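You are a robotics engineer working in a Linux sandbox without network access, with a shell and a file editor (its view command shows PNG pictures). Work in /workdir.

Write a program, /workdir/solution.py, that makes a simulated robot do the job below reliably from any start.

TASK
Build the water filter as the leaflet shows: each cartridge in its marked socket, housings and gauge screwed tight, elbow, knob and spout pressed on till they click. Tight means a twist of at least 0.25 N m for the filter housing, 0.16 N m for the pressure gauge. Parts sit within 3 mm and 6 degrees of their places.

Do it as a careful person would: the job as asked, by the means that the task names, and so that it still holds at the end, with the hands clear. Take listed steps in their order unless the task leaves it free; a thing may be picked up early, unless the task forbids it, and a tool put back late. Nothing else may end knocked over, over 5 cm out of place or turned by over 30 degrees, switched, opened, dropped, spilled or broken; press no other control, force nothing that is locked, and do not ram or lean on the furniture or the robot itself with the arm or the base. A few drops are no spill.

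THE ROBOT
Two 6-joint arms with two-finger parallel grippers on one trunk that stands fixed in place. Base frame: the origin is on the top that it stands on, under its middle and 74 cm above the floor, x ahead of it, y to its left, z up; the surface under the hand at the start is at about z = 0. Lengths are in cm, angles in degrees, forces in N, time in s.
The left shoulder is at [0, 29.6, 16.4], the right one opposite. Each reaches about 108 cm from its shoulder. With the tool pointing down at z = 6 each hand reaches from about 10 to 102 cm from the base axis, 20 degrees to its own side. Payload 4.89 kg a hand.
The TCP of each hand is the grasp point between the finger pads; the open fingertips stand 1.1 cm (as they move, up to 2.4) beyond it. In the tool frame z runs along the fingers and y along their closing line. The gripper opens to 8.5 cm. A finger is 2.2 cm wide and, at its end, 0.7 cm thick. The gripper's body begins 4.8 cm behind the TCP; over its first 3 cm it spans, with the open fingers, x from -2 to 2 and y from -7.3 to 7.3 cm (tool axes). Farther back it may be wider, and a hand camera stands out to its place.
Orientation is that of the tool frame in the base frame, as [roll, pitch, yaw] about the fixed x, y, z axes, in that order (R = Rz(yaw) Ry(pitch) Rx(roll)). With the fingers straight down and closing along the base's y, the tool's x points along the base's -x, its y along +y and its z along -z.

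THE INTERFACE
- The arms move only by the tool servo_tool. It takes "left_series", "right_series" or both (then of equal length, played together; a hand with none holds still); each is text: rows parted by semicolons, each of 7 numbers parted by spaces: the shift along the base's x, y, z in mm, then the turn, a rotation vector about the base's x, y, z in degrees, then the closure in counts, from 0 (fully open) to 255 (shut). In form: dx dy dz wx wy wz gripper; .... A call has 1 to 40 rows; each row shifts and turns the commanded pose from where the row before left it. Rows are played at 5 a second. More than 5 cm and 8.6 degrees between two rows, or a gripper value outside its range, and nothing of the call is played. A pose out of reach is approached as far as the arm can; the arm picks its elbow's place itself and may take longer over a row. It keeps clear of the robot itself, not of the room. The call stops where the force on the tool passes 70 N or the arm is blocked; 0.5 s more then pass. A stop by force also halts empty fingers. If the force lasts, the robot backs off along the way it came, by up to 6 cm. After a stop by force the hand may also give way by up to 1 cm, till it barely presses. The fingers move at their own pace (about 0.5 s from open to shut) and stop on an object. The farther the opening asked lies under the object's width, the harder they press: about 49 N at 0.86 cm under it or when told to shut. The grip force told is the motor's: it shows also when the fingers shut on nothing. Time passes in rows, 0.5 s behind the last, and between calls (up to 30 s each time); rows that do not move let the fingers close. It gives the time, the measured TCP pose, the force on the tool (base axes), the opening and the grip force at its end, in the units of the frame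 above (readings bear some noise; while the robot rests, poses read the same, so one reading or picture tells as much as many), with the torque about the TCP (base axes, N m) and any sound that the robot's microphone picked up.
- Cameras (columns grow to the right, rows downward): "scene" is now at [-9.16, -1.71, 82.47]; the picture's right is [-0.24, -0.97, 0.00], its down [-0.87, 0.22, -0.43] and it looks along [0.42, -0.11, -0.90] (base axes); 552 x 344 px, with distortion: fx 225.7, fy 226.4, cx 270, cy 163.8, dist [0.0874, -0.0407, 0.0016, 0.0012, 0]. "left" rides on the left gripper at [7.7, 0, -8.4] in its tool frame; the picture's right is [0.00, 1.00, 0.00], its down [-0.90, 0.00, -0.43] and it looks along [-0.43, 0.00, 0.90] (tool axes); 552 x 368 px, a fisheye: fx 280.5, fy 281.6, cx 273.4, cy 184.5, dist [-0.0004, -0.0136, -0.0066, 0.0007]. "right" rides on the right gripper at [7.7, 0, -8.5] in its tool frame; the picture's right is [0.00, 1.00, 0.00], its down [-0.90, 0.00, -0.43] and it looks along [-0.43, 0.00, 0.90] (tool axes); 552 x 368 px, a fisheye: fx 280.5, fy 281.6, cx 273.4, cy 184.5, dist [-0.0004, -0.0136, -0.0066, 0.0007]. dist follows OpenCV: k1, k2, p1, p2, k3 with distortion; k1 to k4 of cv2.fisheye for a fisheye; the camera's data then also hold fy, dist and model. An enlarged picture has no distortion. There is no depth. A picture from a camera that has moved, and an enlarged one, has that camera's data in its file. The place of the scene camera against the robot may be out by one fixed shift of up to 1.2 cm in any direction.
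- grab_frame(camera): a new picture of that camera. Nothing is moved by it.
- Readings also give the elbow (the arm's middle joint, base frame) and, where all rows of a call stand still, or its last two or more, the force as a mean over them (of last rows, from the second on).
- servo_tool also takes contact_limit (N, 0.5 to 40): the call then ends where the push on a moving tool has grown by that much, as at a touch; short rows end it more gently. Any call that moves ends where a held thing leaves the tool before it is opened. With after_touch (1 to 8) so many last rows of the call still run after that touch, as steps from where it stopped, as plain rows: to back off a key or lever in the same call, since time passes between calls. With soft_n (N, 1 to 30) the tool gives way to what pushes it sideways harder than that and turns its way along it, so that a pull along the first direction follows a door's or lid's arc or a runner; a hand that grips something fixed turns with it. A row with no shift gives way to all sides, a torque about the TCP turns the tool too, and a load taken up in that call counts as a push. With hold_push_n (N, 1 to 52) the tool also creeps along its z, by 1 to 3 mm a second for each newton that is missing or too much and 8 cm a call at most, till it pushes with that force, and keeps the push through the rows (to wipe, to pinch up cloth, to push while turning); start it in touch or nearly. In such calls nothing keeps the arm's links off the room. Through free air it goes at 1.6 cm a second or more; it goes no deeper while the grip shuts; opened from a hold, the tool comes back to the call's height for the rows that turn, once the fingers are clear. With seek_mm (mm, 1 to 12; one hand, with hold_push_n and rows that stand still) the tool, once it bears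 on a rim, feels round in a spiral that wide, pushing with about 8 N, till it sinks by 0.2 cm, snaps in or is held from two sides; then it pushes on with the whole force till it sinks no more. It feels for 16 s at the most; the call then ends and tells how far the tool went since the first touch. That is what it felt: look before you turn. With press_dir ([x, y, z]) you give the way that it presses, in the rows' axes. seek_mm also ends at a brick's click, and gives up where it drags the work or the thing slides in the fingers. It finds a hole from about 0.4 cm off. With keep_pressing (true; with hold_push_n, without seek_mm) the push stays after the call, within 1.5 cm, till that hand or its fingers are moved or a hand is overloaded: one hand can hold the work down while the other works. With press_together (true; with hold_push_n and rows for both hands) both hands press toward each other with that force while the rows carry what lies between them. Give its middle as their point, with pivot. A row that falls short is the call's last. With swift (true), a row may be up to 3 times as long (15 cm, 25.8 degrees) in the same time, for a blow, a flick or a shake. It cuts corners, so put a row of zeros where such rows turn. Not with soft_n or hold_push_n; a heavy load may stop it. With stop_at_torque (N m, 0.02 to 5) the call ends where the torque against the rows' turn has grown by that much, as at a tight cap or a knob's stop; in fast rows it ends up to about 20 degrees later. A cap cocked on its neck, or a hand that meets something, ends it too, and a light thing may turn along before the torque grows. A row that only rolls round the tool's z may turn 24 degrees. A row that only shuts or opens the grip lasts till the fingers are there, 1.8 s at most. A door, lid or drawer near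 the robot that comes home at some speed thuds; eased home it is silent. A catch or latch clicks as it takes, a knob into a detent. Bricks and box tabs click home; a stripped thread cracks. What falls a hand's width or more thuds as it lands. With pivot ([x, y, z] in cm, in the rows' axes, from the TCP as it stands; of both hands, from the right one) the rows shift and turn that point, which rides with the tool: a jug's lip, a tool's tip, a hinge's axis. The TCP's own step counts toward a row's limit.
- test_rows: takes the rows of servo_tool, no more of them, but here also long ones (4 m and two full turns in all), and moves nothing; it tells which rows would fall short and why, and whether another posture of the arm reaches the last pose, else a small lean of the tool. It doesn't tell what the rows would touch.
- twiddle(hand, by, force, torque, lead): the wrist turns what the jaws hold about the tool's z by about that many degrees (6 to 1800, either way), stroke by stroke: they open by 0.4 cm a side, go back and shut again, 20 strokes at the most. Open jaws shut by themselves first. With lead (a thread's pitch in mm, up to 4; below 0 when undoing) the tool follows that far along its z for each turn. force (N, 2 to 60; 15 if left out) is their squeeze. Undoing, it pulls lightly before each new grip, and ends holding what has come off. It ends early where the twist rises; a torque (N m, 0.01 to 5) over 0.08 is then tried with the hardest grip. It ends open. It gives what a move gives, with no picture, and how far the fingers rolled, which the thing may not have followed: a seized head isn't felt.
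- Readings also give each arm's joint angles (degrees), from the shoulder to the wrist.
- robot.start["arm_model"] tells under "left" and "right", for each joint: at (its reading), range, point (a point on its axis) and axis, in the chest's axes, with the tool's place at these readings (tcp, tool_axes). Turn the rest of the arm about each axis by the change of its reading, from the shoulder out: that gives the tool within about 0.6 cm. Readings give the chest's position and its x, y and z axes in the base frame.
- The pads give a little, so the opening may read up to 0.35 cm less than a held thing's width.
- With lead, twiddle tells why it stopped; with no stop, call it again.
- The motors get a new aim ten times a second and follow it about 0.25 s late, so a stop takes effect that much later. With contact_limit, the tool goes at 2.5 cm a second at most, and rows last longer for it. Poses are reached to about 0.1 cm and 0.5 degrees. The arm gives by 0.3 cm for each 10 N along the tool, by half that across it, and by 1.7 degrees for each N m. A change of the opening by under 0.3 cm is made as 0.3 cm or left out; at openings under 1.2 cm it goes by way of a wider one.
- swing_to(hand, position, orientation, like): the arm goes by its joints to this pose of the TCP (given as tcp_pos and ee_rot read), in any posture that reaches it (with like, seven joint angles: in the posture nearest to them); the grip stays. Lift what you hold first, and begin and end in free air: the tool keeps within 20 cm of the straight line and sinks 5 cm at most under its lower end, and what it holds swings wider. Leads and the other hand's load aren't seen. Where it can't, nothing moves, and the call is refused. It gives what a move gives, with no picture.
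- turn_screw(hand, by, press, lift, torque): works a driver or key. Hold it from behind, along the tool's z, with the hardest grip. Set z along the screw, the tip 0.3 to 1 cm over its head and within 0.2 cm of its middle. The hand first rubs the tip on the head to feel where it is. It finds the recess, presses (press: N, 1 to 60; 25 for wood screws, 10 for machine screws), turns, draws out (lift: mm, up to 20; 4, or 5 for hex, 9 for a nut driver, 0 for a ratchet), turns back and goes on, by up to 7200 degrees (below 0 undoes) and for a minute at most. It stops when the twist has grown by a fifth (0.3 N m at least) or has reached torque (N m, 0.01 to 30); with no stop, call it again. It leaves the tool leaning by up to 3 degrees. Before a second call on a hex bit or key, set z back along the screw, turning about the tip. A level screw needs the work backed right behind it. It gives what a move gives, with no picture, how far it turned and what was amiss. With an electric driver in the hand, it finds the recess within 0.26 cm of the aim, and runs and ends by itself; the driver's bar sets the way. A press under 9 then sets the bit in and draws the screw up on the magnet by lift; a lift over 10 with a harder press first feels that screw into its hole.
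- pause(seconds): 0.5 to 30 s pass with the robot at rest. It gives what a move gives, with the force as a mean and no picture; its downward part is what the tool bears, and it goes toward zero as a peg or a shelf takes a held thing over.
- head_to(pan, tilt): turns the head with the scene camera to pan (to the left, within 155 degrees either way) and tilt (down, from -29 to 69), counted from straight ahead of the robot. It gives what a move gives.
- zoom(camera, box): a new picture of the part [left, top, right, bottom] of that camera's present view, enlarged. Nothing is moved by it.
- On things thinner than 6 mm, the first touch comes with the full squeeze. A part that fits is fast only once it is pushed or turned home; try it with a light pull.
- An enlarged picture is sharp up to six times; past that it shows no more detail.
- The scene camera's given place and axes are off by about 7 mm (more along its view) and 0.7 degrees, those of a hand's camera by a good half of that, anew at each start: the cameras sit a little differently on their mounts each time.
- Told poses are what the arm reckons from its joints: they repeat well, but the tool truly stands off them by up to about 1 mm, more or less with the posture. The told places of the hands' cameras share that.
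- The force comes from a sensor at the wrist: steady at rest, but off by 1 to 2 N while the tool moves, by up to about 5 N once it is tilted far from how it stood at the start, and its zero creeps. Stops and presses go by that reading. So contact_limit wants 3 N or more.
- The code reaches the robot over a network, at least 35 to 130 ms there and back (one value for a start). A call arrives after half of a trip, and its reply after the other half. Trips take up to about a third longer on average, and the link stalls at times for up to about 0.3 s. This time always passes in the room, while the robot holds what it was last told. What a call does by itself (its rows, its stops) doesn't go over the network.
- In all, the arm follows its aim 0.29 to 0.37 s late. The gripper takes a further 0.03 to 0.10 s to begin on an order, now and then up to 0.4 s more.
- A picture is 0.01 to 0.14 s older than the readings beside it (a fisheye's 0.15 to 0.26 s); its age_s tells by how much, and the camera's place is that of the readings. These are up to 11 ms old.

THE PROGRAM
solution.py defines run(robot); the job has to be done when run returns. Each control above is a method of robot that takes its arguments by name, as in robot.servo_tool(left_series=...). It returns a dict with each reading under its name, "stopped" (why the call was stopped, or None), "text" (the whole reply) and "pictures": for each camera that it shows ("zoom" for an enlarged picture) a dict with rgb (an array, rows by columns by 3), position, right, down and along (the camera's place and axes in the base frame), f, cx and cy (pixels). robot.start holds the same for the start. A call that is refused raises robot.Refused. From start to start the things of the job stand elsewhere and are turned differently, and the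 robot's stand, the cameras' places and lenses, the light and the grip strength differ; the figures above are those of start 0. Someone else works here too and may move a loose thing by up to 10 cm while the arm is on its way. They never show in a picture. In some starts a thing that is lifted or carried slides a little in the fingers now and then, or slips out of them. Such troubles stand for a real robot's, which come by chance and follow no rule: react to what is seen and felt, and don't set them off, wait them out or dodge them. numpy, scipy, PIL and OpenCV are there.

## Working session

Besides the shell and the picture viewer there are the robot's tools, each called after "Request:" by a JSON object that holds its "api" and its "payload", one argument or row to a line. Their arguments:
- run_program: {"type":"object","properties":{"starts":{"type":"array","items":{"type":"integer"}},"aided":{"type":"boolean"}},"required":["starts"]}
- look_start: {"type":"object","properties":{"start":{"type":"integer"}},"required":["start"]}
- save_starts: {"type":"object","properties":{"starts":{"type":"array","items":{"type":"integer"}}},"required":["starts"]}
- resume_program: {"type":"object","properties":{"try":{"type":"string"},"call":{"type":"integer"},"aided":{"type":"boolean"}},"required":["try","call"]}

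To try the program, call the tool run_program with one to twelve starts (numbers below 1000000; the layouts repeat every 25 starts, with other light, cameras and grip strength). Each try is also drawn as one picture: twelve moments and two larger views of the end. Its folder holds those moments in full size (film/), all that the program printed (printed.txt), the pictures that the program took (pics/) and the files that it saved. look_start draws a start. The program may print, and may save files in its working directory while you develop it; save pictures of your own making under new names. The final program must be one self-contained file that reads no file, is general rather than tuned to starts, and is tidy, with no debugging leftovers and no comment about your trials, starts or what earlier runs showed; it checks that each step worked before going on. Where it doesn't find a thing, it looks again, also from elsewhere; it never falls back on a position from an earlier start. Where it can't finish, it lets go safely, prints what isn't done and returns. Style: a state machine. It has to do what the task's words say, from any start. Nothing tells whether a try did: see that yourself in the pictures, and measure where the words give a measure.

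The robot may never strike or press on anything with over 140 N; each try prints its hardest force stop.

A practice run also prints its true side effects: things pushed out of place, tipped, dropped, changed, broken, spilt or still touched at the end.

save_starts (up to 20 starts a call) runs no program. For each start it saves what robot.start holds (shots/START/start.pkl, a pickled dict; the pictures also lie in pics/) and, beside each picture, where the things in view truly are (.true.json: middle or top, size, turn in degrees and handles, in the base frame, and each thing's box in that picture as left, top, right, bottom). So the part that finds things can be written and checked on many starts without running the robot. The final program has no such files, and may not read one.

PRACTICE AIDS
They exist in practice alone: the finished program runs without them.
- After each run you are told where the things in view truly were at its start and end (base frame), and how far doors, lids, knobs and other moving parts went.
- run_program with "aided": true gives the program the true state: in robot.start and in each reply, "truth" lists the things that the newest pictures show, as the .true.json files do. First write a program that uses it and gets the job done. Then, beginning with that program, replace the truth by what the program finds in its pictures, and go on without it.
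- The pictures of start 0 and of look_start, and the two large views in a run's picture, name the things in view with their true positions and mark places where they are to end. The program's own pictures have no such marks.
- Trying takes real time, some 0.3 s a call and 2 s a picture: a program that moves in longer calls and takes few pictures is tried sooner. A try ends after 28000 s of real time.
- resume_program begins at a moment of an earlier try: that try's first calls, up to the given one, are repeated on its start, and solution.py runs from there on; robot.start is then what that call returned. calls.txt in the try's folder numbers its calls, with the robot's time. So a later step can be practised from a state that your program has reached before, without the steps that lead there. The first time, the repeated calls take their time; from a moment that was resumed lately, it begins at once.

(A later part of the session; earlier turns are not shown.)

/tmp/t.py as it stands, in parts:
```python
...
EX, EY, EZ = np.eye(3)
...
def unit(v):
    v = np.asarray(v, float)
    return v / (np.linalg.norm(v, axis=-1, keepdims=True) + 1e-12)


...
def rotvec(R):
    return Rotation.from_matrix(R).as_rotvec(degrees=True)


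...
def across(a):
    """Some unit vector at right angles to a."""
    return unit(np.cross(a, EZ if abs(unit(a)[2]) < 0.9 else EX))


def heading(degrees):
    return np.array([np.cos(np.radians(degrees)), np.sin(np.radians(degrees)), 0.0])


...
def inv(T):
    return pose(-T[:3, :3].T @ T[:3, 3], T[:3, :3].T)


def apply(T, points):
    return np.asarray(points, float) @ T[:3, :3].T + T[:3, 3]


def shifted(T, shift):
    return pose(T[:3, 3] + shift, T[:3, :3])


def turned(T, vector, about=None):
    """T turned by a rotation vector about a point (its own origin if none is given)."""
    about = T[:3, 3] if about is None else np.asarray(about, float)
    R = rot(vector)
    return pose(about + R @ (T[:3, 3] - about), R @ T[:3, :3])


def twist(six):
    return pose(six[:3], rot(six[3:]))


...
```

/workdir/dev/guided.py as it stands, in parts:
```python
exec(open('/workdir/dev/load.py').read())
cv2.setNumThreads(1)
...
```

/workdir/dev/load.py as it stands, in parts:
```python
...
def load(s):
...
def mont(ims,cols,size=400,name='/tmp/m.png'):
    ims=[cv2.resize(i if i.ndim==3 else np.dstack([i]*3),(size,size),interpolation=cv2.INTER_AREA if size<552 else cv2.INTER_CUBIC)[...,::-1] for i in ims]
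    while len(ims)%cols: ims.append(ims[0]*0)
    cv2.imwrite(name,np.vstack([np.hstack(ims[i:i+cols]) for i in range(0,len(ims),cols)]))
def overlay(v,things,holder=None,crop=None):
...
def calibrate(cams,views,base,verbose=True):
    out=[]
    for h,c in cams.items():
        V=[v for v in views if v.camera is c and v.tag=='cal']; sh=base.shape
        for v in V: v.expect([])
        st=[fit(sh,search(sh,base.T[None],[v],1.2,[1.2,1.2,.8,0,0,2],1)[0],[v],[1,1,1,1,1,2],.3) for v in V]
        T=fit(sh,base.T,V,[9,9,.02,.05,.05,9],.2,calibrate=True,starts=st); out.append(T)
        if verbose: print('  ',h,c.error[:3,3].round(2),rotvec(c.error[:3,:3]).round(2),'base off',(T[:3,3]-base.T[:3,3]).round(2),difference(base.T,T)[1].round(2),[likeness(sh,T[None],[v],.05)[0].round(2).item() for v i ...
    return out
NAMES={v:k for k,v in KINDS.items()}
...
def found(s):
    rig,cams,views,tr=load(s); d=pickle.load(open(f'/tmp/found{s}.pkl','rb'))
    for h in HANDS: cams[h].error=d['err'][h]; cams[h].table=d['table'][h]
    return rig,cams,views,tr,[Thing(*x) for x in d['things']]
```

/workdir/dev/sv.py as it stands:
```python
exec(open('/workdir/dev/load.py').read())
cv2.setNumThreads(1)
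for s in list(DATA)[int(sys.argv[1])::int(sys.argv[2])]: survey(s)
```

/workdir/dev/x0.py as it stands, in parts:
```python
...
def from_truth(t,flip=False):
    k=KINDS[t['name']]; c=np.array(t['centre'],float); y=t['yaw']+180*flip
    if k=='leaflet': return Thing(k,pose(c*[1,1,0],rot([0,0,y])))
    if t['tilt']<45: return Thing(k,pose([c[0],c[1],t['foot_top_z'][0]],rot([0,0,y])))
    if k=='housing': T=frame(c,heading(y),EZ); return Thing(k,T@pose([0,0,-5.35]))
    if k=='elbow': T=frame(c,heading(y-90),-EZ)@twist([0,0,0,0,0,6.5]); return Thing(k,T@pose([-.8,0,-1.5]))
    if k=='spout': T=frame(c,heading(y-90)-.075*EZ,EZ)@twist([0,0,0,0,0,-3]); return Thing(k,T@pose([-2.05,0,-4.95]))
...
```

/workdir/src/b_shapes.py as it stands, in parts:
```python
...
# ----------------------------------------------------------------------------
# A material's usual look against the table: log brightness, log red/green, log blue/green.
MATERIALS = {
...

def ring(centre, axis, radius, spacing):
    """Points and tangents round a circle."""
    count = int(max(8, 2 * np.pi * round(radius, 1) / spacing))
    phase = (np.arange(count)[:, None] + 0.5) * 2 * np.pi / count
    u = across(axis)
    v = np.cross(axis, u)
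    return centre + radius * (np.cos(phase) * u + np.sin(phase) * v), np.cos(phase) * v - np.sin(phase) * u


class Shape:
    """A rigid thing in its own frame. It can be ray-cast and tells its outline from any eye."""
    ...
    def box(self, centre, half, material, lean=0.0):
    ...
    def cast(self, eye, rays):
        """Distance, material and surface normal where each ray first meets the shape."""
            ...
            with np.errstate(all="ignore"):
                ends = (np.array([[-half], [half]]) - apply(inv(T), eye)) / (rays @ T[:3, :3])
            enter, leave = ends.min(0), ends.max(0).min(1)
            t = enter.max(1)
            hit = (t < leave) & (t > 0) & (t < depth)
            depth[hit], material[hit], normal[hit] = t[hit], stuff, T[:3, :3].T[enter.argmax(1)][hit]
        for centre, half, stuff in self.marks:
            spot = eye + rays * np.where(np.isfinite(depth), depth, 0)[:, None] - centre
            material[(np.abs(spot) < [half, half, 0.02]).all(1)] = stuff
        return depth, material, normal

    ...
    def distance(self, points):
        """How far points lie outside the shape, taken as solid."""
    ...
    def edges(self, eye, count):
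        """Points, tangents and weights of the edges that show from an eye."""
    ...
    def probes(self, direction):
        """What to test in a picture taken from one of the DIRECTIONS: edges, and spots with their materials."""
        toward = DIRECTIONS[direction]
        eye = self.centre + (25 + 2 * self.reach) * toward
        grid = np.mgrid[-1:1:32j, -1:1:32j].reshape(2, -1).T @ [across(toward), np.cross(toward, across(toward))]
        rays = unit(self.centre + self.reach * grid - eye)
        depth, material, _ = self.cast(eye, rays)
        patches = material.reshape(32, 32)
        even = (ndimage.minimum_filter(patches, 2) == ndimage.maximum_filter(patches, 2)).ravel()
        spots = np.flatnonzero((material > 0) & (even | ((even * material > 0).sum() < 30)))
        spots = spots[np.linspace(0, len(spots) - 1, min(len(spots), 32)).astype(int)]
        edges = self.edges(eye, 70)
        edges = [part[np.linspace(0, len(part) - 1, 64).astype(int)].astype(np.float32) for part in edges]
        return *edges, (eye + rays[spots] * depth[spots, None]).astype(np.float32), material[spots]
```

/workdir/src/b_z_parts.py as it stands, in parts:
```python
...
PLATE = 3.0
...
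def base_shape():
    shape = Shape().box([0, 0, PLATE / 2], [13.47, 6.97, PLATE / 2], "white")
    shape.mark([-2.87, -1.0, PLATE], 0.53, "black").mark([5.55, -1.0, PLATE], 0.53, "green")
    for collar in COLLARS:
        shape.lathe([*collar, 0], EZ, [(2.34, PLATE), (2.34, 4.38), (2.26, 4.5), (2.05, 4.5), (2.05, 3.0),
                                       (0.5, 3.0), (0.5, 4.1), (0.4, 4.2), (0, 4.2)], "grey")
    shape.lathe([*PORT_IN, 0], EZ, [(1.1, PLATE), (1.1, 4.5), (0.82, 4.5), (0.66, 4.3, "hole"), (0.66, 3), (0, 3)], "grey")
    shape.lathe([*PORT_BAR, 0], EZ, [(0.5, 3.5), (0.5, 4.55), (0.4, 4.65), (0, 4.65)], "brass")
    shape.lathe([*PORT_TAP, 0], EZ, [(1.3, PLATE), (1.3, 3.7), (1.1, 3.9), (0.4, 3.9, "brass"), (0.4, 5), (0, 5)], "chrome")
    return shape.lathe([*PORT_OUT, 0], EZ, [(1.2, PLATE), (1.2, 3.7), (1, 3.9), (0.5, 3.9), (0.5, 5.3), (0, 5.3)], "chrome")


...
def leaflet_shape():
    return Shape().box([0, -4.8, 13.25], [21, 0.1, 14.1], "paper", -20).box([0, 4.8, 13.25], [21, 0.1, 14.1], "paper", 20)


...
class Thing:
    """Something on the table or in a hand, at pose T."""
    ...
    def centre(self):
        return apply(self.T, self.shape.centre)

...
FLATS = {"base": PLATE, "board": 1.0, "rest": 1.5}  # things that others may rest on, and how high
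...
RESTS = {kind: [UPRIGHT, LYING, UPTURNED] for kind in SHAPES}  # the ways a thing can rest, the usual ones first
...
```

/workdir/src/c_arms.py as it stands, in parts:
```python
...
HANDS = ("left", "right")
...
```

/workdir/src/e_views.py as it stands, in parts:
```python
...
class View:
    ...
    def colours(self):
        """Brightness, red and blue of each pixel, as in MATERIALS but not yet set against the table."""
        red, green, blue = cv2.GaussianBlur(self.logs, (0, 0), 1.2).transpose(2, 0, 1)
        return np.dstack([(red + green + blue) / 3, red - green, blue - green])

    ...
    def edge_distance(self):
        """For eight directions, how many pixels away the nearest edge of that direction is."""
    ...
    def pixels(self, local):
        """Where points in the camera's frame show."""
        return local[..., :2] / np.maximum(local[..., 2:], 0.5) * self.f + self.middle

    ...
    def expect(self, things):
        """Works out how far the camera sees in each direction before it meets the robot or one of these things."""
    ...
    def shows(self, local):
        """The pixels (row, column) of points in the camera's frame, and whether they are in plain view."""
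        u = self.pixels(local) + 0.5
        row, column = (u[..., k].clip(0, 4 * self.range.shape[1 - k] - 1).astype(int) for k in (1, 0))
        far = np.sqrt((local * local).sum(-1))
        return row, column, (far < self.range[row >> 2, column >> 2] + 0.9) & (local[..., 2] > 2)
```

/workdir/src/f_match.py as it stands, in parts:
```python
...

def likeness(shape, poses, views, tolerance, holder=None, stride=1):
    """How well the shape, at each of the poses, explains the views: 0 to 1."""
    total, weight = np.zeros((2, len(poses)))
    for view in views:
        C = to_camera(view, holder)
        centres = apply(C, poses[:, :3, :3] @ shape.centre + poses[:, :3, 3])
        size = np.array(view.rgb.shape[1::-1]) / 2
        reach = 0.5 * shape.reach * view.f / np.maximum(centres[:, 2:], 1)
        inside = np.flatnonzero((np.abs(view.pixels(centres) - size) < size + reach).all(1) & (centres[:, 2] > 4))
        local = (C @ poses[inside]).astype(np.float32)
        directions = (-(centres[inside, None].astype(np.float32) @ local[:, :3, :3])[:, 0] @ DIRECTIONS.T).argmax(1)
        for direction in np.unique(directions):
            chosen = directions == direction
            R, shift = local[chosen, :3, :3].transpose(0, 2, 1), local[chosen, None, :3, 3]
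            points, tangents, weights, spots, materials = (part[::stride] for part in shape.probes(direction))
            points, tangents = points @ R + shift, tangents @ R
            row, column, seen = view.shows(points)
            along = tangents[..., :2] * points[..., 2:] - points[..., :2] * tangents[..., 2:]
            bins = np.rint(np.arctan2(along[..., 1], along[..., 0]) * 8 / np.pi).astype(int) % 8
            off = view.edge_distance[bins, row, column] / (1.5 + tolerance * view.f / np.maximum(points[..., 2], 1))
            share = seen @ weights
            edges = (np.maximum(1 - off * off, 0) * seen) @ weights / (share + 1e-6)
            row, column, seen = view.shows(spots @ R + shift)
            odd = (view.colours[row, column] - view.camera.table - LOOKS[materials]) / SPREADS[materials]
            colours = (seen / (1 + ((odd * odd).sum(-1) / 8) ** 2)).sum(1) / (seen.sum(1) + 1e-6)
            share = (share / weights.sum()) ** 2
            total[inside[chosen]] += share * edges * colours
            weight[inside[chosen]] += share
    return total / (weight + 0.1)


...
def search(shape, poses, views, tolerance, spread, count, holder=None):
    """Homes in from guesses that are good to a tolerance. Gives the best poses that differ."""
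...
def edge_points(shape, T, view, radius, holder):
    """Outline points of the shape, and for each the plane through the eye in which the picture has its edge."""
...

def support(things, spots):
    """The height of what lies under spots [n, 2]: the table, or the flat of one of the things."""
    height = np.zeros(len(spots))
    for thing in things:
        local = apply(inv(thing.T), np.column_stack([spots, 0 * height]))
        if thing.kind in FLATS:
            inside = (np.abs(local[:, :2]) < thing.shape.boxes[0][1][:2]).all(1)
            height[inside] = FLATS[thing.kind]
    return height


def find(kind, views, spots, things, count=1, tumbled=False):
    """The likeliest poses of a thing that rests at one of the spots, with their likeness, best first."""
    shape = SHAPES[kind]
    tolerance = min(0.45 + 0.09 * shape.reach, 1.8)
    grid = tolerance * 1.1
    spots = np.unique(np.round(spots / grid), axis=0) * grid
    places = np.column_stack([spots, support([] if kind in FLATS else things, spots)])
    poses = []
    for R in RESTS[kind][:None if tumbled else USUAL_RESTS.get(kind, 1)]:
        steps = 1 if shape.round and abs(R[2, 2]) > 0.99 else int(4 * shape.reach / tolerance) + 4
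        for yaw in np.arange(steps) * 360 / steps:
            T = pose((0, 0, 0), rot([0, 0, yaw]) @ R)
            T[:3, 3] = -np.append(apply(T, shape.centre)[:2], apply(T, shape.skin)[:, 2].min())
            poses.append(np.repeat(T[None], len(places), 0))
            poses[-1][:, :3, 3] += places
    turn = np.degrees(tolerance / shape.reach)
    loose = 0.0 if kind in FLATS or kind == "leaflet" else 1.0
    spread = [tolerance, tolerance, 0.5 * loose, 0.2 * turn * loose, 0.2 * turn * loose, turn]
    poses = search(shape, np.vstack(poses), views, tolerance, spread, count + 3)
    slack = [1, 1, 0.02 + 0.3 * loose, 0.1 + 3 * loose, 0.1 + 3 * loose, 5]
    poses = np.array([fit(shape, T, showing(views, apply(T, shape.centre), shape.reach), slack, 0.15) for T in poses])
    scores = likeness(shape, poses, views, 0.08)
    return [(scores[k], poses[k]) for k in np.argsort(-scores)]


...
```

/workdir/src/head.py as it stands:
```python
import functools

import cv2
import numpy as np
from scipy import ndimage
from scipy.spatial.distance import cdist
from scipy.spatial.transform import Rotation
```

```bash
cd /workdir; cat > /tmp/a.py <<'E'
exec(open('/workdir/dev/load.py').read())
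from scipy.optimize import least_squares
for s in (13,3,0,20):
    rig,cams,views,tr,things=found(s); base=things[0]; sh=base.shape; T0=from_truth([t for t in tr if 'base' in t['name']][0]).T
    for h in HANDS:
        obs=[]; c=cams[h]
        for v in views:
            if v.camera is not c: continue
            v.expect([]); C=inv(v.T)@base.T; P,_,w=sh.edges(inv(C)[:3,3],200); share=v.shows(apply(C,P))[2].mean()
            if share>.3 and v.tag in('survey','cal'):
                T=fit(sh,search(sh,T0[None],[v],.8,[.8,.8,0,0,0,2],1)[0],[v],[1,1,1,2,2,2],.2)
                obs.append((v,*edge_points(sh,T,v,.08,None)))
        def res(x,free):
            out=[]; E=twist(x[:6]); B=shifted(turned(T0,[0,0,x[8]]),[x[6],x[7],0]); 
            for v,P,N,w in obs:
                X=apply(inv(v.tools[h]@E@v.told)@B,P); X=X*[1+free*x[9]/100,1+free*x[10]/100,1]; X[:,:2]*=1+free*x[11]/100*((X[:,:2]/X[:,2:])**2).sum(1)[:,None]
                out.append((X*N).sum(1)*np.sqrt(w*300))
            return out
        for free in (0,1):
            r=least_squares(lambda x:np.concatenate(res(x,free)+[x*.01]),np.zeros(12),loss='cauchy',f_scale=.05)
            print(s,h,free,'was' if not free else '',np.r_[c.error[:3,3],rotvec(c.error[:3,:3])].round(2) if not free else '','now',r.x.round(2),'cost %.3f'%r.cost)
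E
python3 /tmp/a.py
```

```text
13 left 0 was [ 0.03 -0.43 -0.15 -0.8  -0.18  0.03] now [ 0.17 -0.33 -0.18 -0.54 -0.52 -0.95 -0.06 -0.05  0.62  0.    0.    0.  ] cost 3.763
13 left 1   now [ 0.12 -0.34  0.19 -0.58 -0.84 -0.95 -0.06 -0.05  0.61 -1.06 -1.24 -0.69] cost 3.610
13 right 0 was [-0.23  0.13  0.02 -0.11  0.04  0.12] now [-0.02 -0.06 -0.02 -0.57 -0.46  0.07 -0.01 -0.04 -0.03  0.    0.    0.  ] cost 4.761
13 right 1   now [-0.18 -0.06  0.49 -0.58 -0.69  0.06 -0.02 -0.04 -0.02 -1.75 -1.62 -0.57] cost 4.533
3 left 0 was [ 0.37 -0.21  0.11 -0.4  -0.15  0.28] now [ 0.44 -0.04  0.08  0.07 -0.3  -0.85  0.03  0.11 -0.03  0.    0.    0.  ] cost 4.216
3 left 1   now [ 0.53 -0.04  0.11  0.07 -0.58 -0.8   0.03  0.11 -0.06  0.47  0.08 -1.72] cost 3.919
3 right 0 was [-0.38 -0.29 -0.27  0.68  0.54 -0.18] now [-0.19 -0.36 -0.28  0.5   0.07 -0.11 -0.07  0.05 -0.41  0.    0.    0.  ] cost 3.881
3 right 1   now [-0.18 -0.37 -0.26  0.49  0.05 -0.09 -0.07  0.05 -0.43  0.01  0.13 -0.42] cost 3.852
0 left 0 was [ 0.83  0.02  0.24 -0.22  0.38  0.08] now [ 0.84 -0.07  0.24 -0.47  0.35  0.72 -0.06 -0.12 -1.44  0.    0.    0.  ] cost 2.038
0 left 1   now [ 0.61 -0.06  0.86 -0.44  0.2   0.66 -0.06 -0.12 -1.38 -1.95 -1.8  -1.89] cost 1.898
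0 right 0 was [ 0.01 -0.03  0.11  0.14  0.19  0.12] now [ 0.2   0.16  0.1   0.62 -0.3  -0.55  0.04  0.03 -0.04  0.    0.    0.  ] cost 5.125
0 right 1   now [ 0.2   0.16  0.15  0.62 -0.36 -0.54  0.04  0.02 -0.05  0.1  -0.08 -0.76] cost 5.040
20 left 0 was [ 0.06  0.26  0.32  0.23  0.22 -0.42] now [ 0.08  0.25  0.31  0.21  0.16 -0.4   0.06  0.05  0.5   0.    0.    0.  ] cost 3.552
20 left 1   now [-0.07  0.19  0.87  0.06 -0.12 -0.51  0.06  0.05  0.54 -1.91 -1.99 -0.28] cost 3.375
20 right 0 was [-0.3   0.31  0.11 -0.71  0.24 -0.18] now [-0.14  0.24  0.12 -0.89 -0.2  -0.05 -0.11  0.05  0.21  0.    0.    0.  ] cost 4.117
20 right 1   now [-0.11  0.23  0.05 -0.91 -0.18 -0.06 -0.11  0.05  0.2   0.27  0.34 -0.25] cost 4.106
```

```bash
cd /workdir; python3 - <<'E'
import re
s=open('src/b_shapes.py').read()
a=s.index("# A material's usual look"); b=s.index("def ring(")
s=s[:a]+'''# How a material looks against the table (log brightness, log red/green, log blue/green, share of edge pixels),
# and how much that varies. Of what lies around a thing, all that is known is that it is plain.
MATERIALS = {
    "around": ((0, 0, 0, 0), (9, 9, 9, 0.035)),
    "white": ((0.38, 0.02, -0.045, 0), (0.24, 0.035, 0.04, 9)),
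    "paper": ((0.24, 0.03, -0.06, 0.2), (0.3, 0.06, 0.07, 0.08)),
    "grey": ((-0.2, 0.0, -0.02, 0), (0.28, 0.04, 0.05, 9)),
    "chrome": ((-0.05, 0.03, -0.03, 0), (0.33, 0.05, 0.06, 9)),
    "slate": ((-0.35, 0.01, 0.02, 0), (0.24, 0.03, 0.03, 9)),
    "black": ((-0.88, 0.02, 0.01, 0), (0.2, 0.03, 0.035, 9)),
    "hole": ((-1.1, 0.0, -0.05, 0), (0.45, 0.15, 0.15, 9)),
    "blue": ((-0.22, -0.36, 0.39, 0), (0.28, 0.14, 0.1, 9)),
    "clear": ((0.0, -0.16, 0.14, 0), (0.26, 0.05, 0.05, 9)),
    "green": ((-0.45, -0.49, -0.32, 0), (0.28, 0.12, 0.08, 9)),
    "red": ((-0.44, 0.62, -0.24, 0), (0.3, 0.15, 0.08, 9)),
    "brass": ((-0.32, 0.24, -0.59, 0), (0.3, 0.09, 0.17, 9)),
    "wood": ((-0.2, 0.2, -0.29, 0), (0.36, 0.05, 0.07, 9)),
}
MATERIAL = {name: k for k, name in enumerate(MATERIALS)}
LOOKS, SPREADS = np.array(list(MATERIALS.values()), np.float32).transpose(1, 0, 2)
DIRECTIONS = np.array([np.sqrt(1 - z * z) * heading(137.5 * k) + z * EZ for k, z in enumerate(np.linspace(-1, 1, 260))])


'''+s[b:]
a=s.index("        grid = np.mgrid[-1:1:32j")
s=s[:a]+'''        span = 1.1 * self.reach + 1.2
        grid = np.mgrid[-1:1:48j, -1:1:48j].reshape(2, -1).T @ [across(toward), np.cross(toward, across(toward))]
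        rays = unit(self.centre + span * grid - eye)
        depth, material, _ = self.cast(eye, rays)
        patches = material.reshape(48, 48)
        even = (ndimage.minimum_filter(patches, 2) == ndimage.maximum_filter(patches, 2)).ravel()
        inner = np.flatnonzero((material > 0) & (even | ((even * material > 0).sum() < 30)))
        off, nearest = ndimage.distance_transform_edt(patches == 0, span / 24, return_indices=True)
        outer = np.flatnonzero(np.abs(off - 0.8 - span / 20) < span / 30)
        spots = np.concatenate([some(inner, 32), some(outer, 20)])
        depth = depth.reshape(48, 48)[tuple(nearest)].ravel()
        edges = [some(part, 64).astype(np.float32) for part in self.edges(eye, 70)]
        return *edges, (eye + rays[spots] * depth[spots, None]).astype(np.float32), material[spots]
'''
s=s.replace('''def ring(''','''def some(array, count):
    return array[np.linspace(0, len(array) - 1, count).astype(int)]


def ring(''',1)
s=s.replace("[half, half, 0.02]","[half, half, 0.15]")
open('src/b_shapes.py','w').write(s)
s=open('src/b_z_parts.py').read()
s=s.replace('Shape().box([0, 0, PLATE / 2], [13.47, 6.97, PLATE / 2], "white")','Shape().box([0, 0, 1.45], [13.47, 6.97, 1.45], "white")')
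open('src/b_z_parts.py','w').write(s)
s=open('src/e_views.py').read()
s=s.replace('''        """Brightness, red and blue of each pixel, as in MATERIALS but not yet set against the table."""
        red, green, blue = cv2.GaussianBlur(self.logs, (0, 0), 1.2).transpose(2, 0, 1)
        return np.dstack([(red + green + blue) / 3, red - green, blue - green])''','''        """The look of each pixel, as in MATERIALS but not yet set against the table."""
        red, green, blue = cv2.GaussianBlur(self.logs, (0, 0), 1.2).transpose(2, 0, 1)
        busy = cv2.blur((self.edge_distance.min(0) == 0).astype(np.float32), (11, 11))
        return np.dstack([(red + green + blue) / 3, red - green, blue - green, busy])''')
open('src/e_views.py','w').write(s)
s=open('dev/load.py').read()
s=s.replace("V=[v for v in views if v.camera is c and v.tag=='cal']; sh=base.shape\n        for v in V: v.expect([])",
"""sh=base.shape; V=[v for v in views if v.camera is c and v.tag in('cal','survey')]
        for v in V: v.expect([])
        V=[v for v in V if v.shows(apply(inv(v.T)@base.T,sh.skin))[2].mean()>.4]""")
open('dev/load.py','w').write(s)
E
export OMP_NUM_THREADS=1 OPENBLAS_NUM_THREADS=1; time (python3 dev/sv.py 0 2 & python3 dev/sv.py 1 2; wait) | sed 's/ [0-9]*s;/;/g'
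```

```text
1 base 0.62|0.36; leaf 0.29|0.26; boar 0.48|0.34; rest 0.56|; gask 0.55 0.52 0.51|0.27; hous 0.65 0.58 0.53|; mine 0.75|0.52; carb 0.71|0.29; sedi 0.76|0.43; gaug 0.63|0.52; knob 0.59|; elbo 0.55|0.55; spou 0.58(0.5)|0.37; stra 0.56| 3s
0 base 0.64|0.29; leaf 0.34(100.3)|0.23; boar 0.53|0.36; rest 0.59|; gask 0.57 0.57 0.56|; hous 0.76 0.73 0.71|; mine 0.64|0.58; carb 0.72|0.35; sedi 0.75|0.43; gaug 0.74|0.48; knob 0.75|; elbo 0.58|0.41; spou 0.60(0.5)|; stra 0.65|0.52 2s
13 base 0.63|0.30; leaf 0.34(0.5)|0.19; boar 0.50|0.36; rest 0.47|; gask 0.53(0.5) 0.51 0.49|0.24; hous 0.70 0.70 0.67|; mine 0.64|0.50; carb 0.45(0.6)|0.31; sedi 0.66|0.42; gaug 0.66|; knob 0.72|; elbo 0.47(27.2)|0.44; spou 0.46(0.7)|0.43; stra 0.62|0.45 2s
12 base 0.65|0.32; leaf 0.34(1.1)|0.29; boar 0.54|0.43; rest 0.56|0.45; gask 0.58 0.57 0.57|0.15; hous 0.73 0.66 0.64|; mine 0.81|0.52; carb 0.71|0.27; sedi 0.79|0.44; gaug 0.51(82.0)|0.46; knob 0.76|; elbo 0.59(62.9)|0.50; spou 0.59(0.6)|0.42; stra 0.61|0.50 2s
18 base 0.64|0.31; leaf 0.31(0.8)|0.25; boar 0.48|0.39; rest 0.57|0.38; gask 0.60 0.60 0.57|0.19; hous 0.74 0.71 0.64|; mine 0.58|0.47; carb 0.73|0.27; sedi 0.66|0.50; gaug 0.72|0.47; knob 0.71|; elbo 0.63|0.45; spou 0.60|0.42; stra 0.56(45.4)|0.45 2s
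14 base 0.66|0.24; leaf 0.31|0.24; boar 0.53|0.41; rest 0.60|; gask 0.60 0.60 0.58|0.21; hous 0.71 0.67 0.66|; mine 0.75|0.54; carb 0.80|0.39; sedi 0.78|0.49; gaug 0.68|0.51; knob 0.69(0.8)|; elbo 0.65|0.46; spou 0.56|0.37; stra 0.60| 2s
21 base 0.69|0.27; leaf 0.41|0.31; boar 0.47|0.39; rest 0.59|0.43; gask 0.61 0.58 0.58|0.19; hous 0.74 0.73 0.64|; mine 0.80|0.63; carb 0.78|0.37; sedi 0.81|0.41; gaug 0.69|0.46; knob 0.52|; elbo 0.56(43.3)|0.44; spou 0.61|0.43; stra 0.64|0.43 3s
20 base 0.65|0.29; leaf 0.37(0.8)|0.34; boar 0.52|0.38; rest 0.59|; gask 0.59 0.58 0.58|0.23; hous 0.74 0.67 0.67|; mine 0.73|0.51; carb 0.78|0.29; sedi 0.72|0.35; gaug 0.66|0.47; knob 0.73|; elbo 0.53|0.48; spou 0.62|0.51; stra 0.70|0.55 3s
7 base 0.65|0.28; leaf 0.30(24.6)|0.25; boar 0.53|0.35; rest 0.55|; gask 0.60 0.58 0.53|0.21; hous 0.73 0.72 0.61|; mine 0.56|0.36; carb 0.58|0.35; sedi 0.58|0.41; gaug 0.71|0.50; knob 0.71|0.36; elbo 0.55(0.6)|0.46; spou 0.37(28.7)|0.37; stra 0.57|0.48 2s
3 base 0.64|; leaf 0.29(1.0)|0.24; boar 0.47|0.34; rest 0.57|; gask 0.60 0.58 0.57|; hous 0.67 0.65 0.64|; mine 0.70|0.60; carb 0.81|0.33; sedi 0.72|0.44; gaug 0.60|0.39; knob 0.71|; elbo 0.41(52.9)|; spou 0.60|0.44; stra 0.67|0.50 2s
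9 base 0.64|0.29; leaf 0.26(86.9)|0.23; boar 0.52|0.35; rest 0.61|0.41; gask 0.62 0.57 0.56|0.16; hous 0.71 0.64 0.64|; mine 0.78|0.64; carb 0.78|0.37; sedi 0.78|0.37; gaug 0.72|0.43; knob 0.67|; elbo 0.53(112.3)|0.50; spou 0.55|0.39; stra 0.62|0.39 2s
real	7m24.896s
user	10m48.060s
sys	0m27.071s
```

```bash
cd /workdir; cat > dev/diag.py <<'E'
exec(open('/workdir/dev/load.py').read())
ims=[]
for a in sys.argv[1:]:
    s,kind=a.split(':'); rig,cams,views,tr,things=found(int(s)); V=[v for v in views if v.tag=='survey']
    k=[t.kind for t in things].index(kind); wrong=things[k]
    for v in V: v.expect(things[:k])
    c=np.array([t for t in tr if t['name']==NAMES[kind]][0]['centre']); sp=c[:2]+np.mgrid[-1:1.1:.5,-1:1.1:.5].reshape(2,-1).T
    sc,T=find(kind,V,sp,things[:k])[0]
    for th in (Thing(kind,T),wrong):
        L=[]
        for v in V:
            C=inv(v.T)@th.T
            if apply(C,th.shape.centre)[2]>4:
                P,_,w=th.shape.edges(inv(C)[:3,3],100); sh=v.shows(apply(C,P))[2]@w/w.sum()
                if sh>.1: L.append((round(sh,1).item(),likeness(th.shape,th.T[None],[v],.08)[0].round(2).item(),v))
        print(a,th.centre.round(1),'%.2f'%likeness(th.shape,th.T[None],V,.08)[0],[x[:2] for x in L])
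        L.sort(key=lambda x:-x[0]); ims.append(overlay(L[0][2],[th],crop=None if kind=='leaflet' else 2.5) if L else np.zeros((9,9,3),np.uint8))
mont(ims,6,300)
E
python3 dev/diag.py 0:leaflet 7:leaflet 9:leaflet 13:elbow 12:elbow 21:elbow 3:elbow 9:elbow 12:gauge 18:strainer 7:spout 1:elbow
```

```text
0:leaflet [ 68.3 -19.4  13.3] 0.29 [(0.3, 0.1), (0.1, 0.0), (0.4, 0.25), (0.3, 0.18)]
0:leaflet [ 6.8 60.1 13.3] 0.34 [(0.2, 0.0), (0.6, 0.41), (0.5, 0.17), (0.2, 0.07)]
7:leaflet [57.   7.4 13.3] 0.25 [(0.1, 0.06), (0.5, 0.14), (0.6, 0.24), (0.2, 0.2), (0.1, 0.0), (0.6, 0.18), (0.2, 0.1)]
7:leaflet [ 69.4 -12.6  13.3] 0.30 [(0.4, 0.09), (0.2, 0.13), (0.5, 0.33), (0.1, 0.0)]
9:leaflet [65.   5.3 13.3] 0.28 [(0.5, 0.2), (0.3, 0.22), (0.1, 0.0), (0.1, 0.0), (0.3, 0.18)]
9:leaflet [ 7.  69.5 13.3] 0.26 [(0.6, 0.3), (0.5, 0.15), (0.2, 0.03)]
13:elbow [ 31.3 -34.3   0.9] 0.44 [(0.4, 0.25), (1.0, 0.46), (1.0, 0.49), (0.3, 0.03), (1.0, 0.33)]
13:elbow [ 57.2 -26.1   0.6] 0.47 [(0.4, 0.43), (0.5, 0.38), (0.2, 0.05)]
12:elbow [ 28.5 -51.7   0.9] 0.55 [(1.0, 0.63), (1.0, 0.54), (1.0, 0.43), (0.6, 0.27)]
12:elbow [58.   3.8  0.5] 0.59 [(0.6, 0.42), (0.5, 0.58), (0.5, 0.39)]
21:elbow [ 16.6 -27.2   1.1] 0.50 [(0.3, 0.21), (1.0, 0.45), (1.0, 0.51)]
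21:elbow [ 59.6 -22.9   1.4] 0.56 [(0.2, 0.12), (0.5, 0.37), (0.5, 0.55)]
3:elbow [ 19.3 -30.6   1.8] 0.44 [(0.9, 0.4), (0.6, 0.23), (1.0, 0.43), (1.0, 0.46)]
3:elbow [ 70.1 -15.5   1.6] 0.41 [(0.8, 0.41)]
9:elbow [ 40.8 -42.8   0.8] 0.51 [(1.0, 0.55), (1.0, 0.6), (1.0, 0.42), (1.0, 0.42), (0.6, 0.19)]
9:elbow [-5.9 59.4  1.3] 0.53 [(0.7, 0.53)]
12:gauge [ 18.  -37.7   2.4] 0.40 [(0.6, 0.34), (0.6, 0.39)]
12:gauge [54.1 35.8  0.2] 0.51 [(0.3, 0.3), (0.2, 0.26), (0.4, 0.44), (0.1, 0.1)]
18:strainer [ 22.1 -49.3   2.1] 0.49 [(0.9, 0.39), (1.0, 0.48), (1.0, 0.48)]
18:strainer [ 55.9 -18.9   1.7] 0.56 [(0.2, 0.09), (0.5, 0.45), (0.6, 0.55)]
7:spout [ 25.2 -21.9   2. ] 0.47 [(0.8, 0.37), (0.3, 0.26), (0.4, 0.34), (1.0, 0.45), (1.0, 0.46)]
7:spout [ 52.5 -12.3   0.5] 0.37 [(0.2, 0.06), (0.3, 0.26), (0.3, 0.26), (0.2, 0.18)]
1:elbow [49.9  0.7  0.9] 0.57 [(1.0, 0.52), (1.0, 0.58), (1.0, 0.58), (1.0, 0.44)]
1:elbow [50.   0.7  1. ] 0.55 [(1.0, 0.49), (1.0, 0.51), (1.0, 0.63), (1.0, 0.43)]
```

View /tmp/m.png

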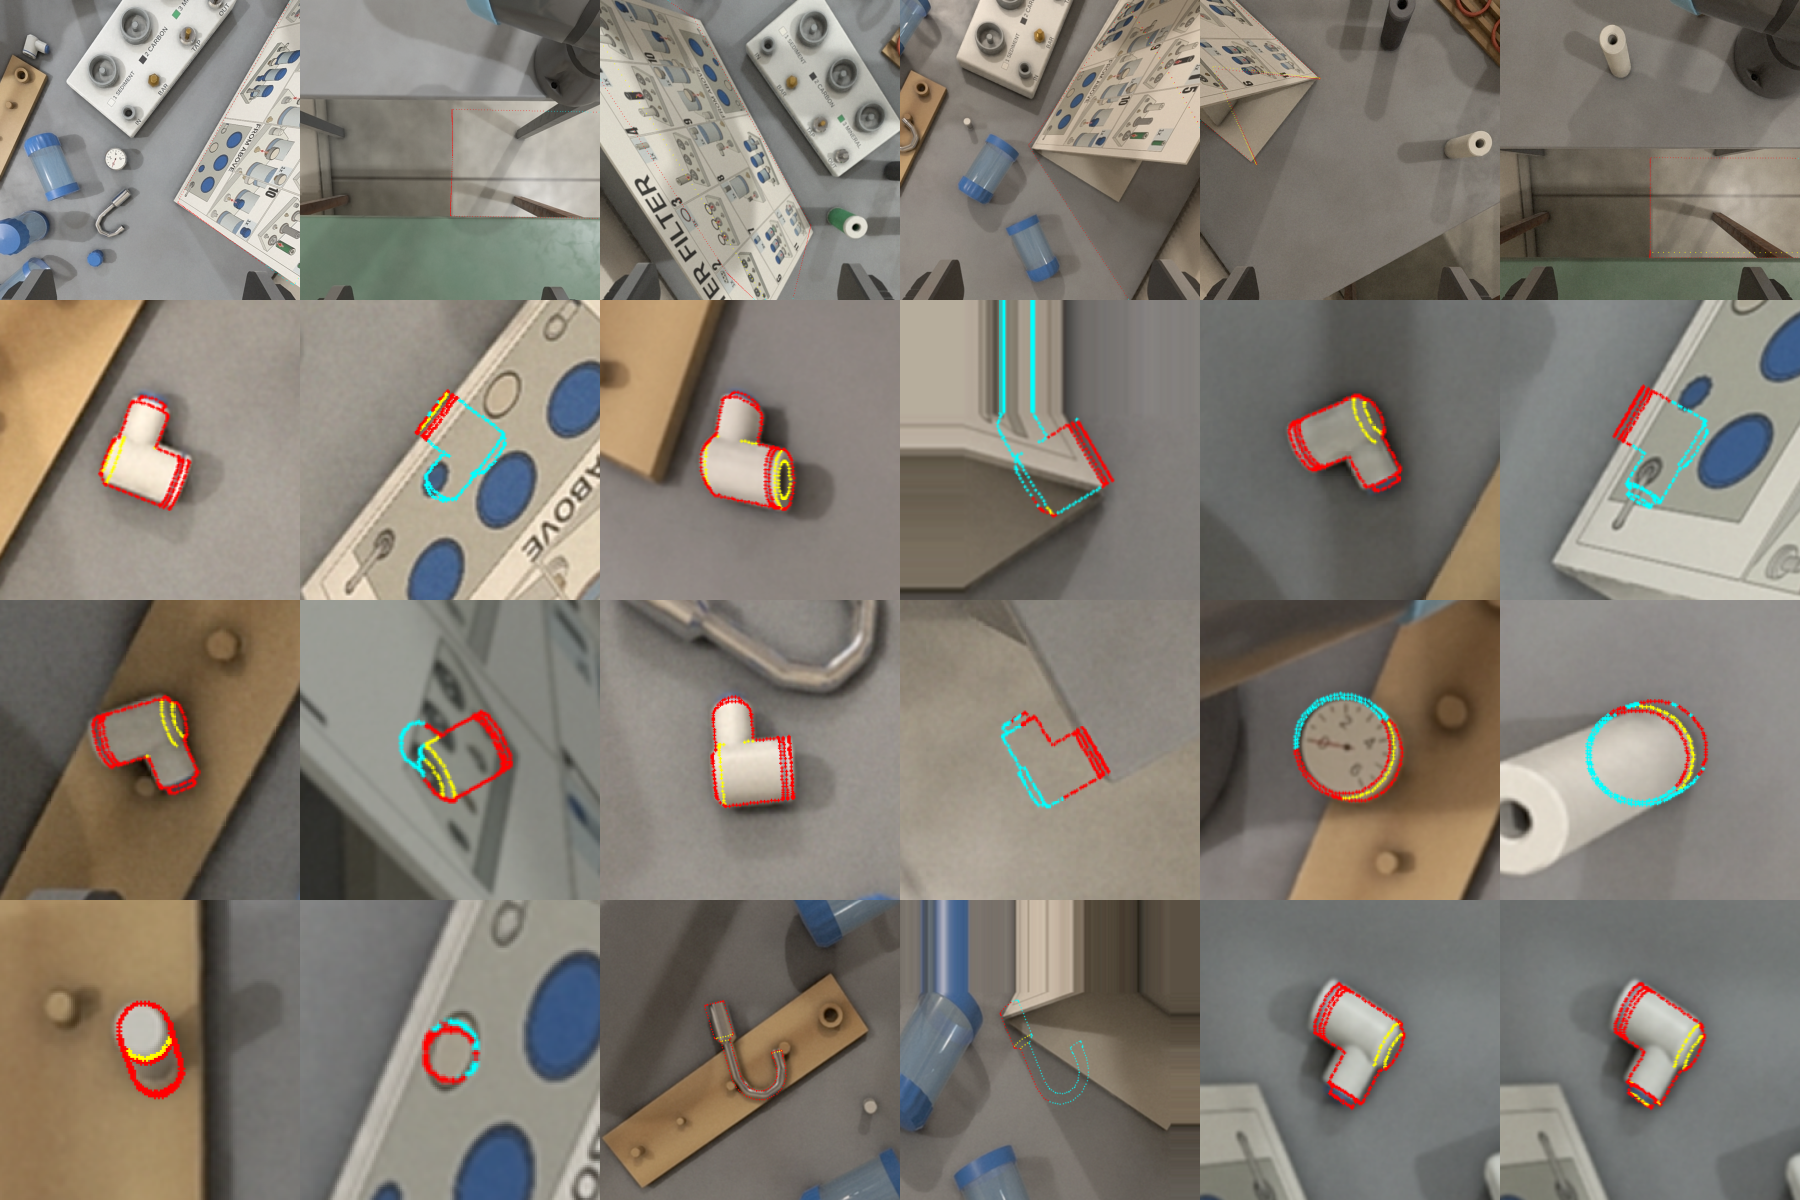

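```bash
cd /workdir; cat > /tmp/a.py <<'E'
exec(open('/workdir/dev/load.py').read())
ims=[]
for s in (9,7,0,12):
    rig,cams,views,tr,things=found(s); t=[t for t in tr if 'leaflet' in t['name']][0]; print({k:t[k] for k in t if k not in('box','name')})
    T=from_truth(t).T; V=[v for v in views if v.tag=='survey']
    # views that see a side of the leaflet
    for v in V:
        e=apply(inv(T),v.T[:3,3])
        if 24<abs(e[0])<45 and abs(e[1])<22 and len(ims)<4:
            x=21*np.sign(e[0]); g=np.mgrid[-14:14:.05,-2:30:.05].T[::-1]; P=np.dstack([np.full(g.shape[:2],x),g]); u=v.pixels(apply(inv(v.T)@T,P)).astype(np.float32)
            im=cv2.remap(v.rgb,u,None,cv2.INTER_LINEAR)
            for y in range(-10,11,5): im[::4,int((y+14)*20)]=(255,0,0)
            for z in range(0,30,5): im[int((30-z)*20)-1,::4]=(255,0,0)
            ims.append(im); print(s,e.round(1))
cv2.imwrite('/tmp/m.png',np.hstack(ims)[...,::-1])
E
python3 /tmp/a.py
```

```text
{'centre': [64.7, 4.5, 13.3], 'size': [42.0, 19.3, 26.5], 'yaw': -71.0, 'tilt': 0, 'foot_top_z': [0.0, 26.5]}
9 [-35.7  -1.2  50.3]
{'centre': [56.9, 8.6, 13.3], 'size': [42.0, 19.3, 26.5], 'yaw': -90.0, 'tilt': 0, 'foot_top_z': [0.0, 26.5]}
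7 [-29.4  -5.   50.5]
7 [32.3 -5.  48.8]
{'centre': [67.7, -19.6, 13.3], 'size': [42.0, 19.3, 26.5], 'yaw': -89.0, 'tilt': 0, 'foot_top_z': [0.0, 26.5]}
0 [-32.2 -15.6  50. ]
{'centre': [66.3, -15.3, 13.3], 'size': [42.0, 19.3, 26.5], 'yaw': -90.0, 'tilt': 0, 'foot_top_z': [0.0, 26.5]}
```

View /tmp/m.png

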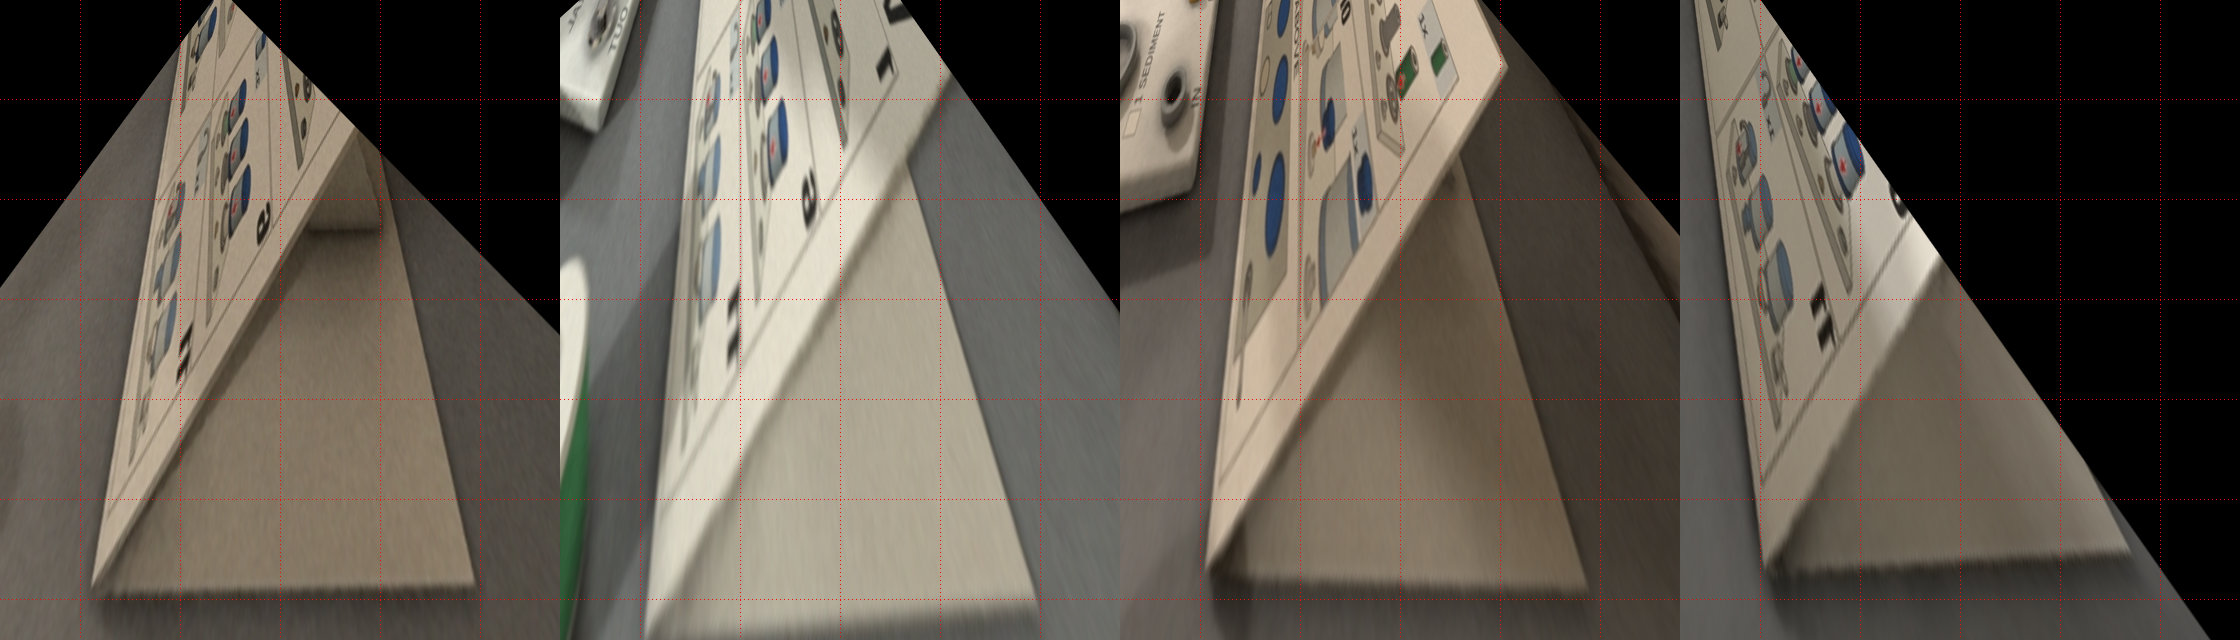

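```bash
cd /workdir; python3 - <<'E'
s=open('src/b_z_parts.py').read()
a=s.index("    return Shape().box([0, -4.8"); b=s.index("\n",a)
s=s[:a]+'''    return Shape().box([0, 0, 0.15], [21, 9.6, 0.15], "white").box([0, -2.1, 13.4], [21, 0.1, 15], "paper", -30)'''+s[b:]
open('src/b_z_parts.py','w').write(s)
s=open('src/b_shapes.py').read()
s=s.replace('''        edges = [some(part, 64).astype(np.float32) for part in self.edges(eye, 70)]
''','''        points, tangents, weights = self.edges(eye, 200)
        crowd = cdist(unit(points - eye), unit(points - eye)) * (25 + 2 * self.reach) < 0.12 * self.reach
        shares = np.cumsum(weights / crowd.sum(1))
        chosen = np.searchsorted(shares, (np.arange(64) + 0.5) / 64 * shares[-1])
        edges = points[chosen].astype(np.float32), tangents[chosen].astype(np.float32)
''')
open('src/b_shapes.py','w').write(s)
s=open('src/f_match.py').read()
s=s.replace('''            points, tangents, weights, spots, materials =''','''            points, tangents, spots, materials =''')
s=s.replace('''            share = seen @ weights
            edges = (np.maximum(1 - off * off, 0) * seen) @ weights / (share + 1e-6)
''','''            edges, share = mean_of(np.maximum(1 - off * off, 0), seen), seen.mean(1) ** (1 if holder else 3)
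''').replace('''            colours = (seen / (1 + ((odd * odd).sum(-1) / 8) ** 2)).sum(1) / (seen.sum(1) + 1e-6)
            share = (share / weights.sum()) ** 2
''','''            colours = mean_of(1 / (1 + ((odd * odd).sum(-1) / 8) ** 2), seen)
''').replace('''    return total / (weight + 0.1)
''','''    return total / (weight + min(0.2, 2 / shape.reach))
''').replace('''def likeness(''','''def mean_of(values, counted):
    return (values * counted).sum(1) / (counted.sum(1) + 1e-6)


def likeness(''')
s=s.replace('''    poses = []
    for R in RESTS''','''    for thing in things:
        places = places[thing.distance(places + 0.2 * EZ) > 0]
    poses = []
    for R in RESTS''')
s=s.replace("support([] if kind in FLATS else things, spots)","support(things, spots)")
s=s.replace('''    scores = likeness(shape, poses, views, 0.08)
''','''    scores = likeness(shape, poses, views, 0.06 + 0.01 * shape.reach)
''')
open('src/f_match.py','w').write(s)
E
export OMP_NUM_THREADS=1 OPENBLAS_NUM_THREADS=1; time (python3 dev/sv.py 0 2 & python3 dev/sv.py 1 2; wait) | sed 's/ [0-9]*s;/;/g'
```

```text
1 base 0.74|0.40; leaf 0.55(1.5)|0.43; boar 0.70|0.51; rest 0.60|0.55; gask 0.54 0.51 0.48|0.23; hous 0.66 0.59 0.58|; mine 0.74|0.58; carb 0.74|0.31; sedi 0.77|0.30; gaug 0.61|0.45; knob 0.57|; elbo 0.57|; spou 0.68|0.44; stra 0.53|0.37 3s
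0 base 0.74|; leaf 0.59|0.51; boar 0.75|0.54; rest 0.62|0.56; gask 0.58 0.56 0.55|0.16; hous 0.74 0.73 0.69|; mine 0.65|0.55; carb 0.78|0.37; sedi 0.70|0.36; gaug 0.73|0.41; knob 0.72|; elbo 0.58|0.36; spou 0.65(0.6)|; stra 0.67|0.42 3s
13 base 0.73|0.42; leaf 0.50|0.49; boar 0.69|0.51; rest 0.57|; gask 0.53 0.51 0.48|0.19; hous 0.69 0.66 0.65|; mine 0.67|0.52; carb 0.50|0.28; sedi 0.68|0.34; gaug 0.64|0.37; knob 0.66|; elbo 0.48|; spou 0.51(0.5)|0.39; stra 0.60| 2s
12 base 0.76|0.44; leaf 0.54|0.51; boar 0.71|0.53; rest 0.61|0.53; gask 0.59 0.57 0.53|0.14; hous 0.75 0.68 0.64|; mine 0.81|0.56; carb 0.69|0.32; sedi 0.77|0.31; gaug 0.41(17.7)|0.34; knob 0.73|; elbo |; spou 0.65(0.7)|; stra 0.65|0.38 3s
18 base 0.72|0.43; leaf 0.52|0.47; boar 0.67|0.48; rest 0.59|0.48; gask 0.58 0.58 0.55|0.16; hous 0.74 0.73 0.62|; mine 0.55|0.48; carb 0.76|0.29; sedi 0.67|0.37; gaug 0.66|0.45; knob 0.71|; elbo 0.61|0.37; spou 0.64|0.42; stra 0.45|0.31 2s
14 base 0.73|; leaf 0.46(12.7)|0.40; boar 0.76|0.58; rest 0.66|0.53; gask 0.59 0.58 0.57|0.16; hous 0.71 0.69 0.64|; mine 0.77|0.59; carb 0.81|0.40; sedi 0.77|0.55; gaug 0.65|0.48; knob 0.50|0.24; elbo 0.62|0.39; spou 0.60(0.8)|0.38; stra 0.56| 3s
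21 base 0.77|; leaf 0.54(1.4)|0.47; boar 0.67|0.50; rest 0.61|0.47; gask 0.59 0.56 0.56|0.16; hous 0.74 0.73 0.66|; mine 0.80|0.62; carb 0.77|0.32; sedi 0.76|0.39; gaug 0.64|0.44; knob 0.46|; elbo 0.52|0.33; spou 0.67|; stra 0.62|0.40 2s
20 base 0.76|0.39; leaf 0.56(1.3)|0.45; boar 0.74|0.59; rest 0.62|0.58; gask 0.56 0.53 0.51|0.19; hous 0.74 0.72 0.69|; mine 0.67|0.57; carb 0.74|0.33; sedi 0.73|0.39; gaug 0.68|0.45; knob 0.71|; elbo 0.56|; spou 0.69|; stra 0.68| 2s
7 base 0.74|0.39; leaf 0.45(11.5)|0.37; boar 0.75|0.53; rest 0.61|0.54; gask 0.59 0.58 0.52|0.18; hous 0.74 0.72 0.66|; mine 0.58|0.39; carb 0.63|0.33; sedi 0.61|0.34; gaug 0.62|0.48; knob 0.71|0.19; elbo 0.59(0.6)|0.35; spou 0.40(31.5)|0.40; stra 0.62|0.46 2s
3 base 0.73|; leaf 0.44|0.38; boar 0.62|0.44; rest 0.65|0.50; gask 0.56 0.55 0.55|0.18; hous 0.66 0.66 0.64|; mine 0.73|0.62; carb 0.79|0.32; sedi 0.72|0.36; gaug 0.58|; knob 0.70|; elbo 0.46|; spou 0.67|0.37; stra 0.66|0.49 2s
9 base 0.75|; leaf 0.42(0.8)|0.41; boar 0.70|0.52; rest 0.65|0.53; gask 0.57 0.57 0.55|0.16; hous 0.74 0.68 0.66|; mine 0.79|0.66; carb 0.79|0.39; sedi 0.78|0.29; gaug 0.67|0.36; knob 0.64|; elbo 0.53|; spou 0.66|0.39; stra 0.46|0.41 3s
real	7m27.384s
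user	11m58.367s
sys	0m28.640s
```

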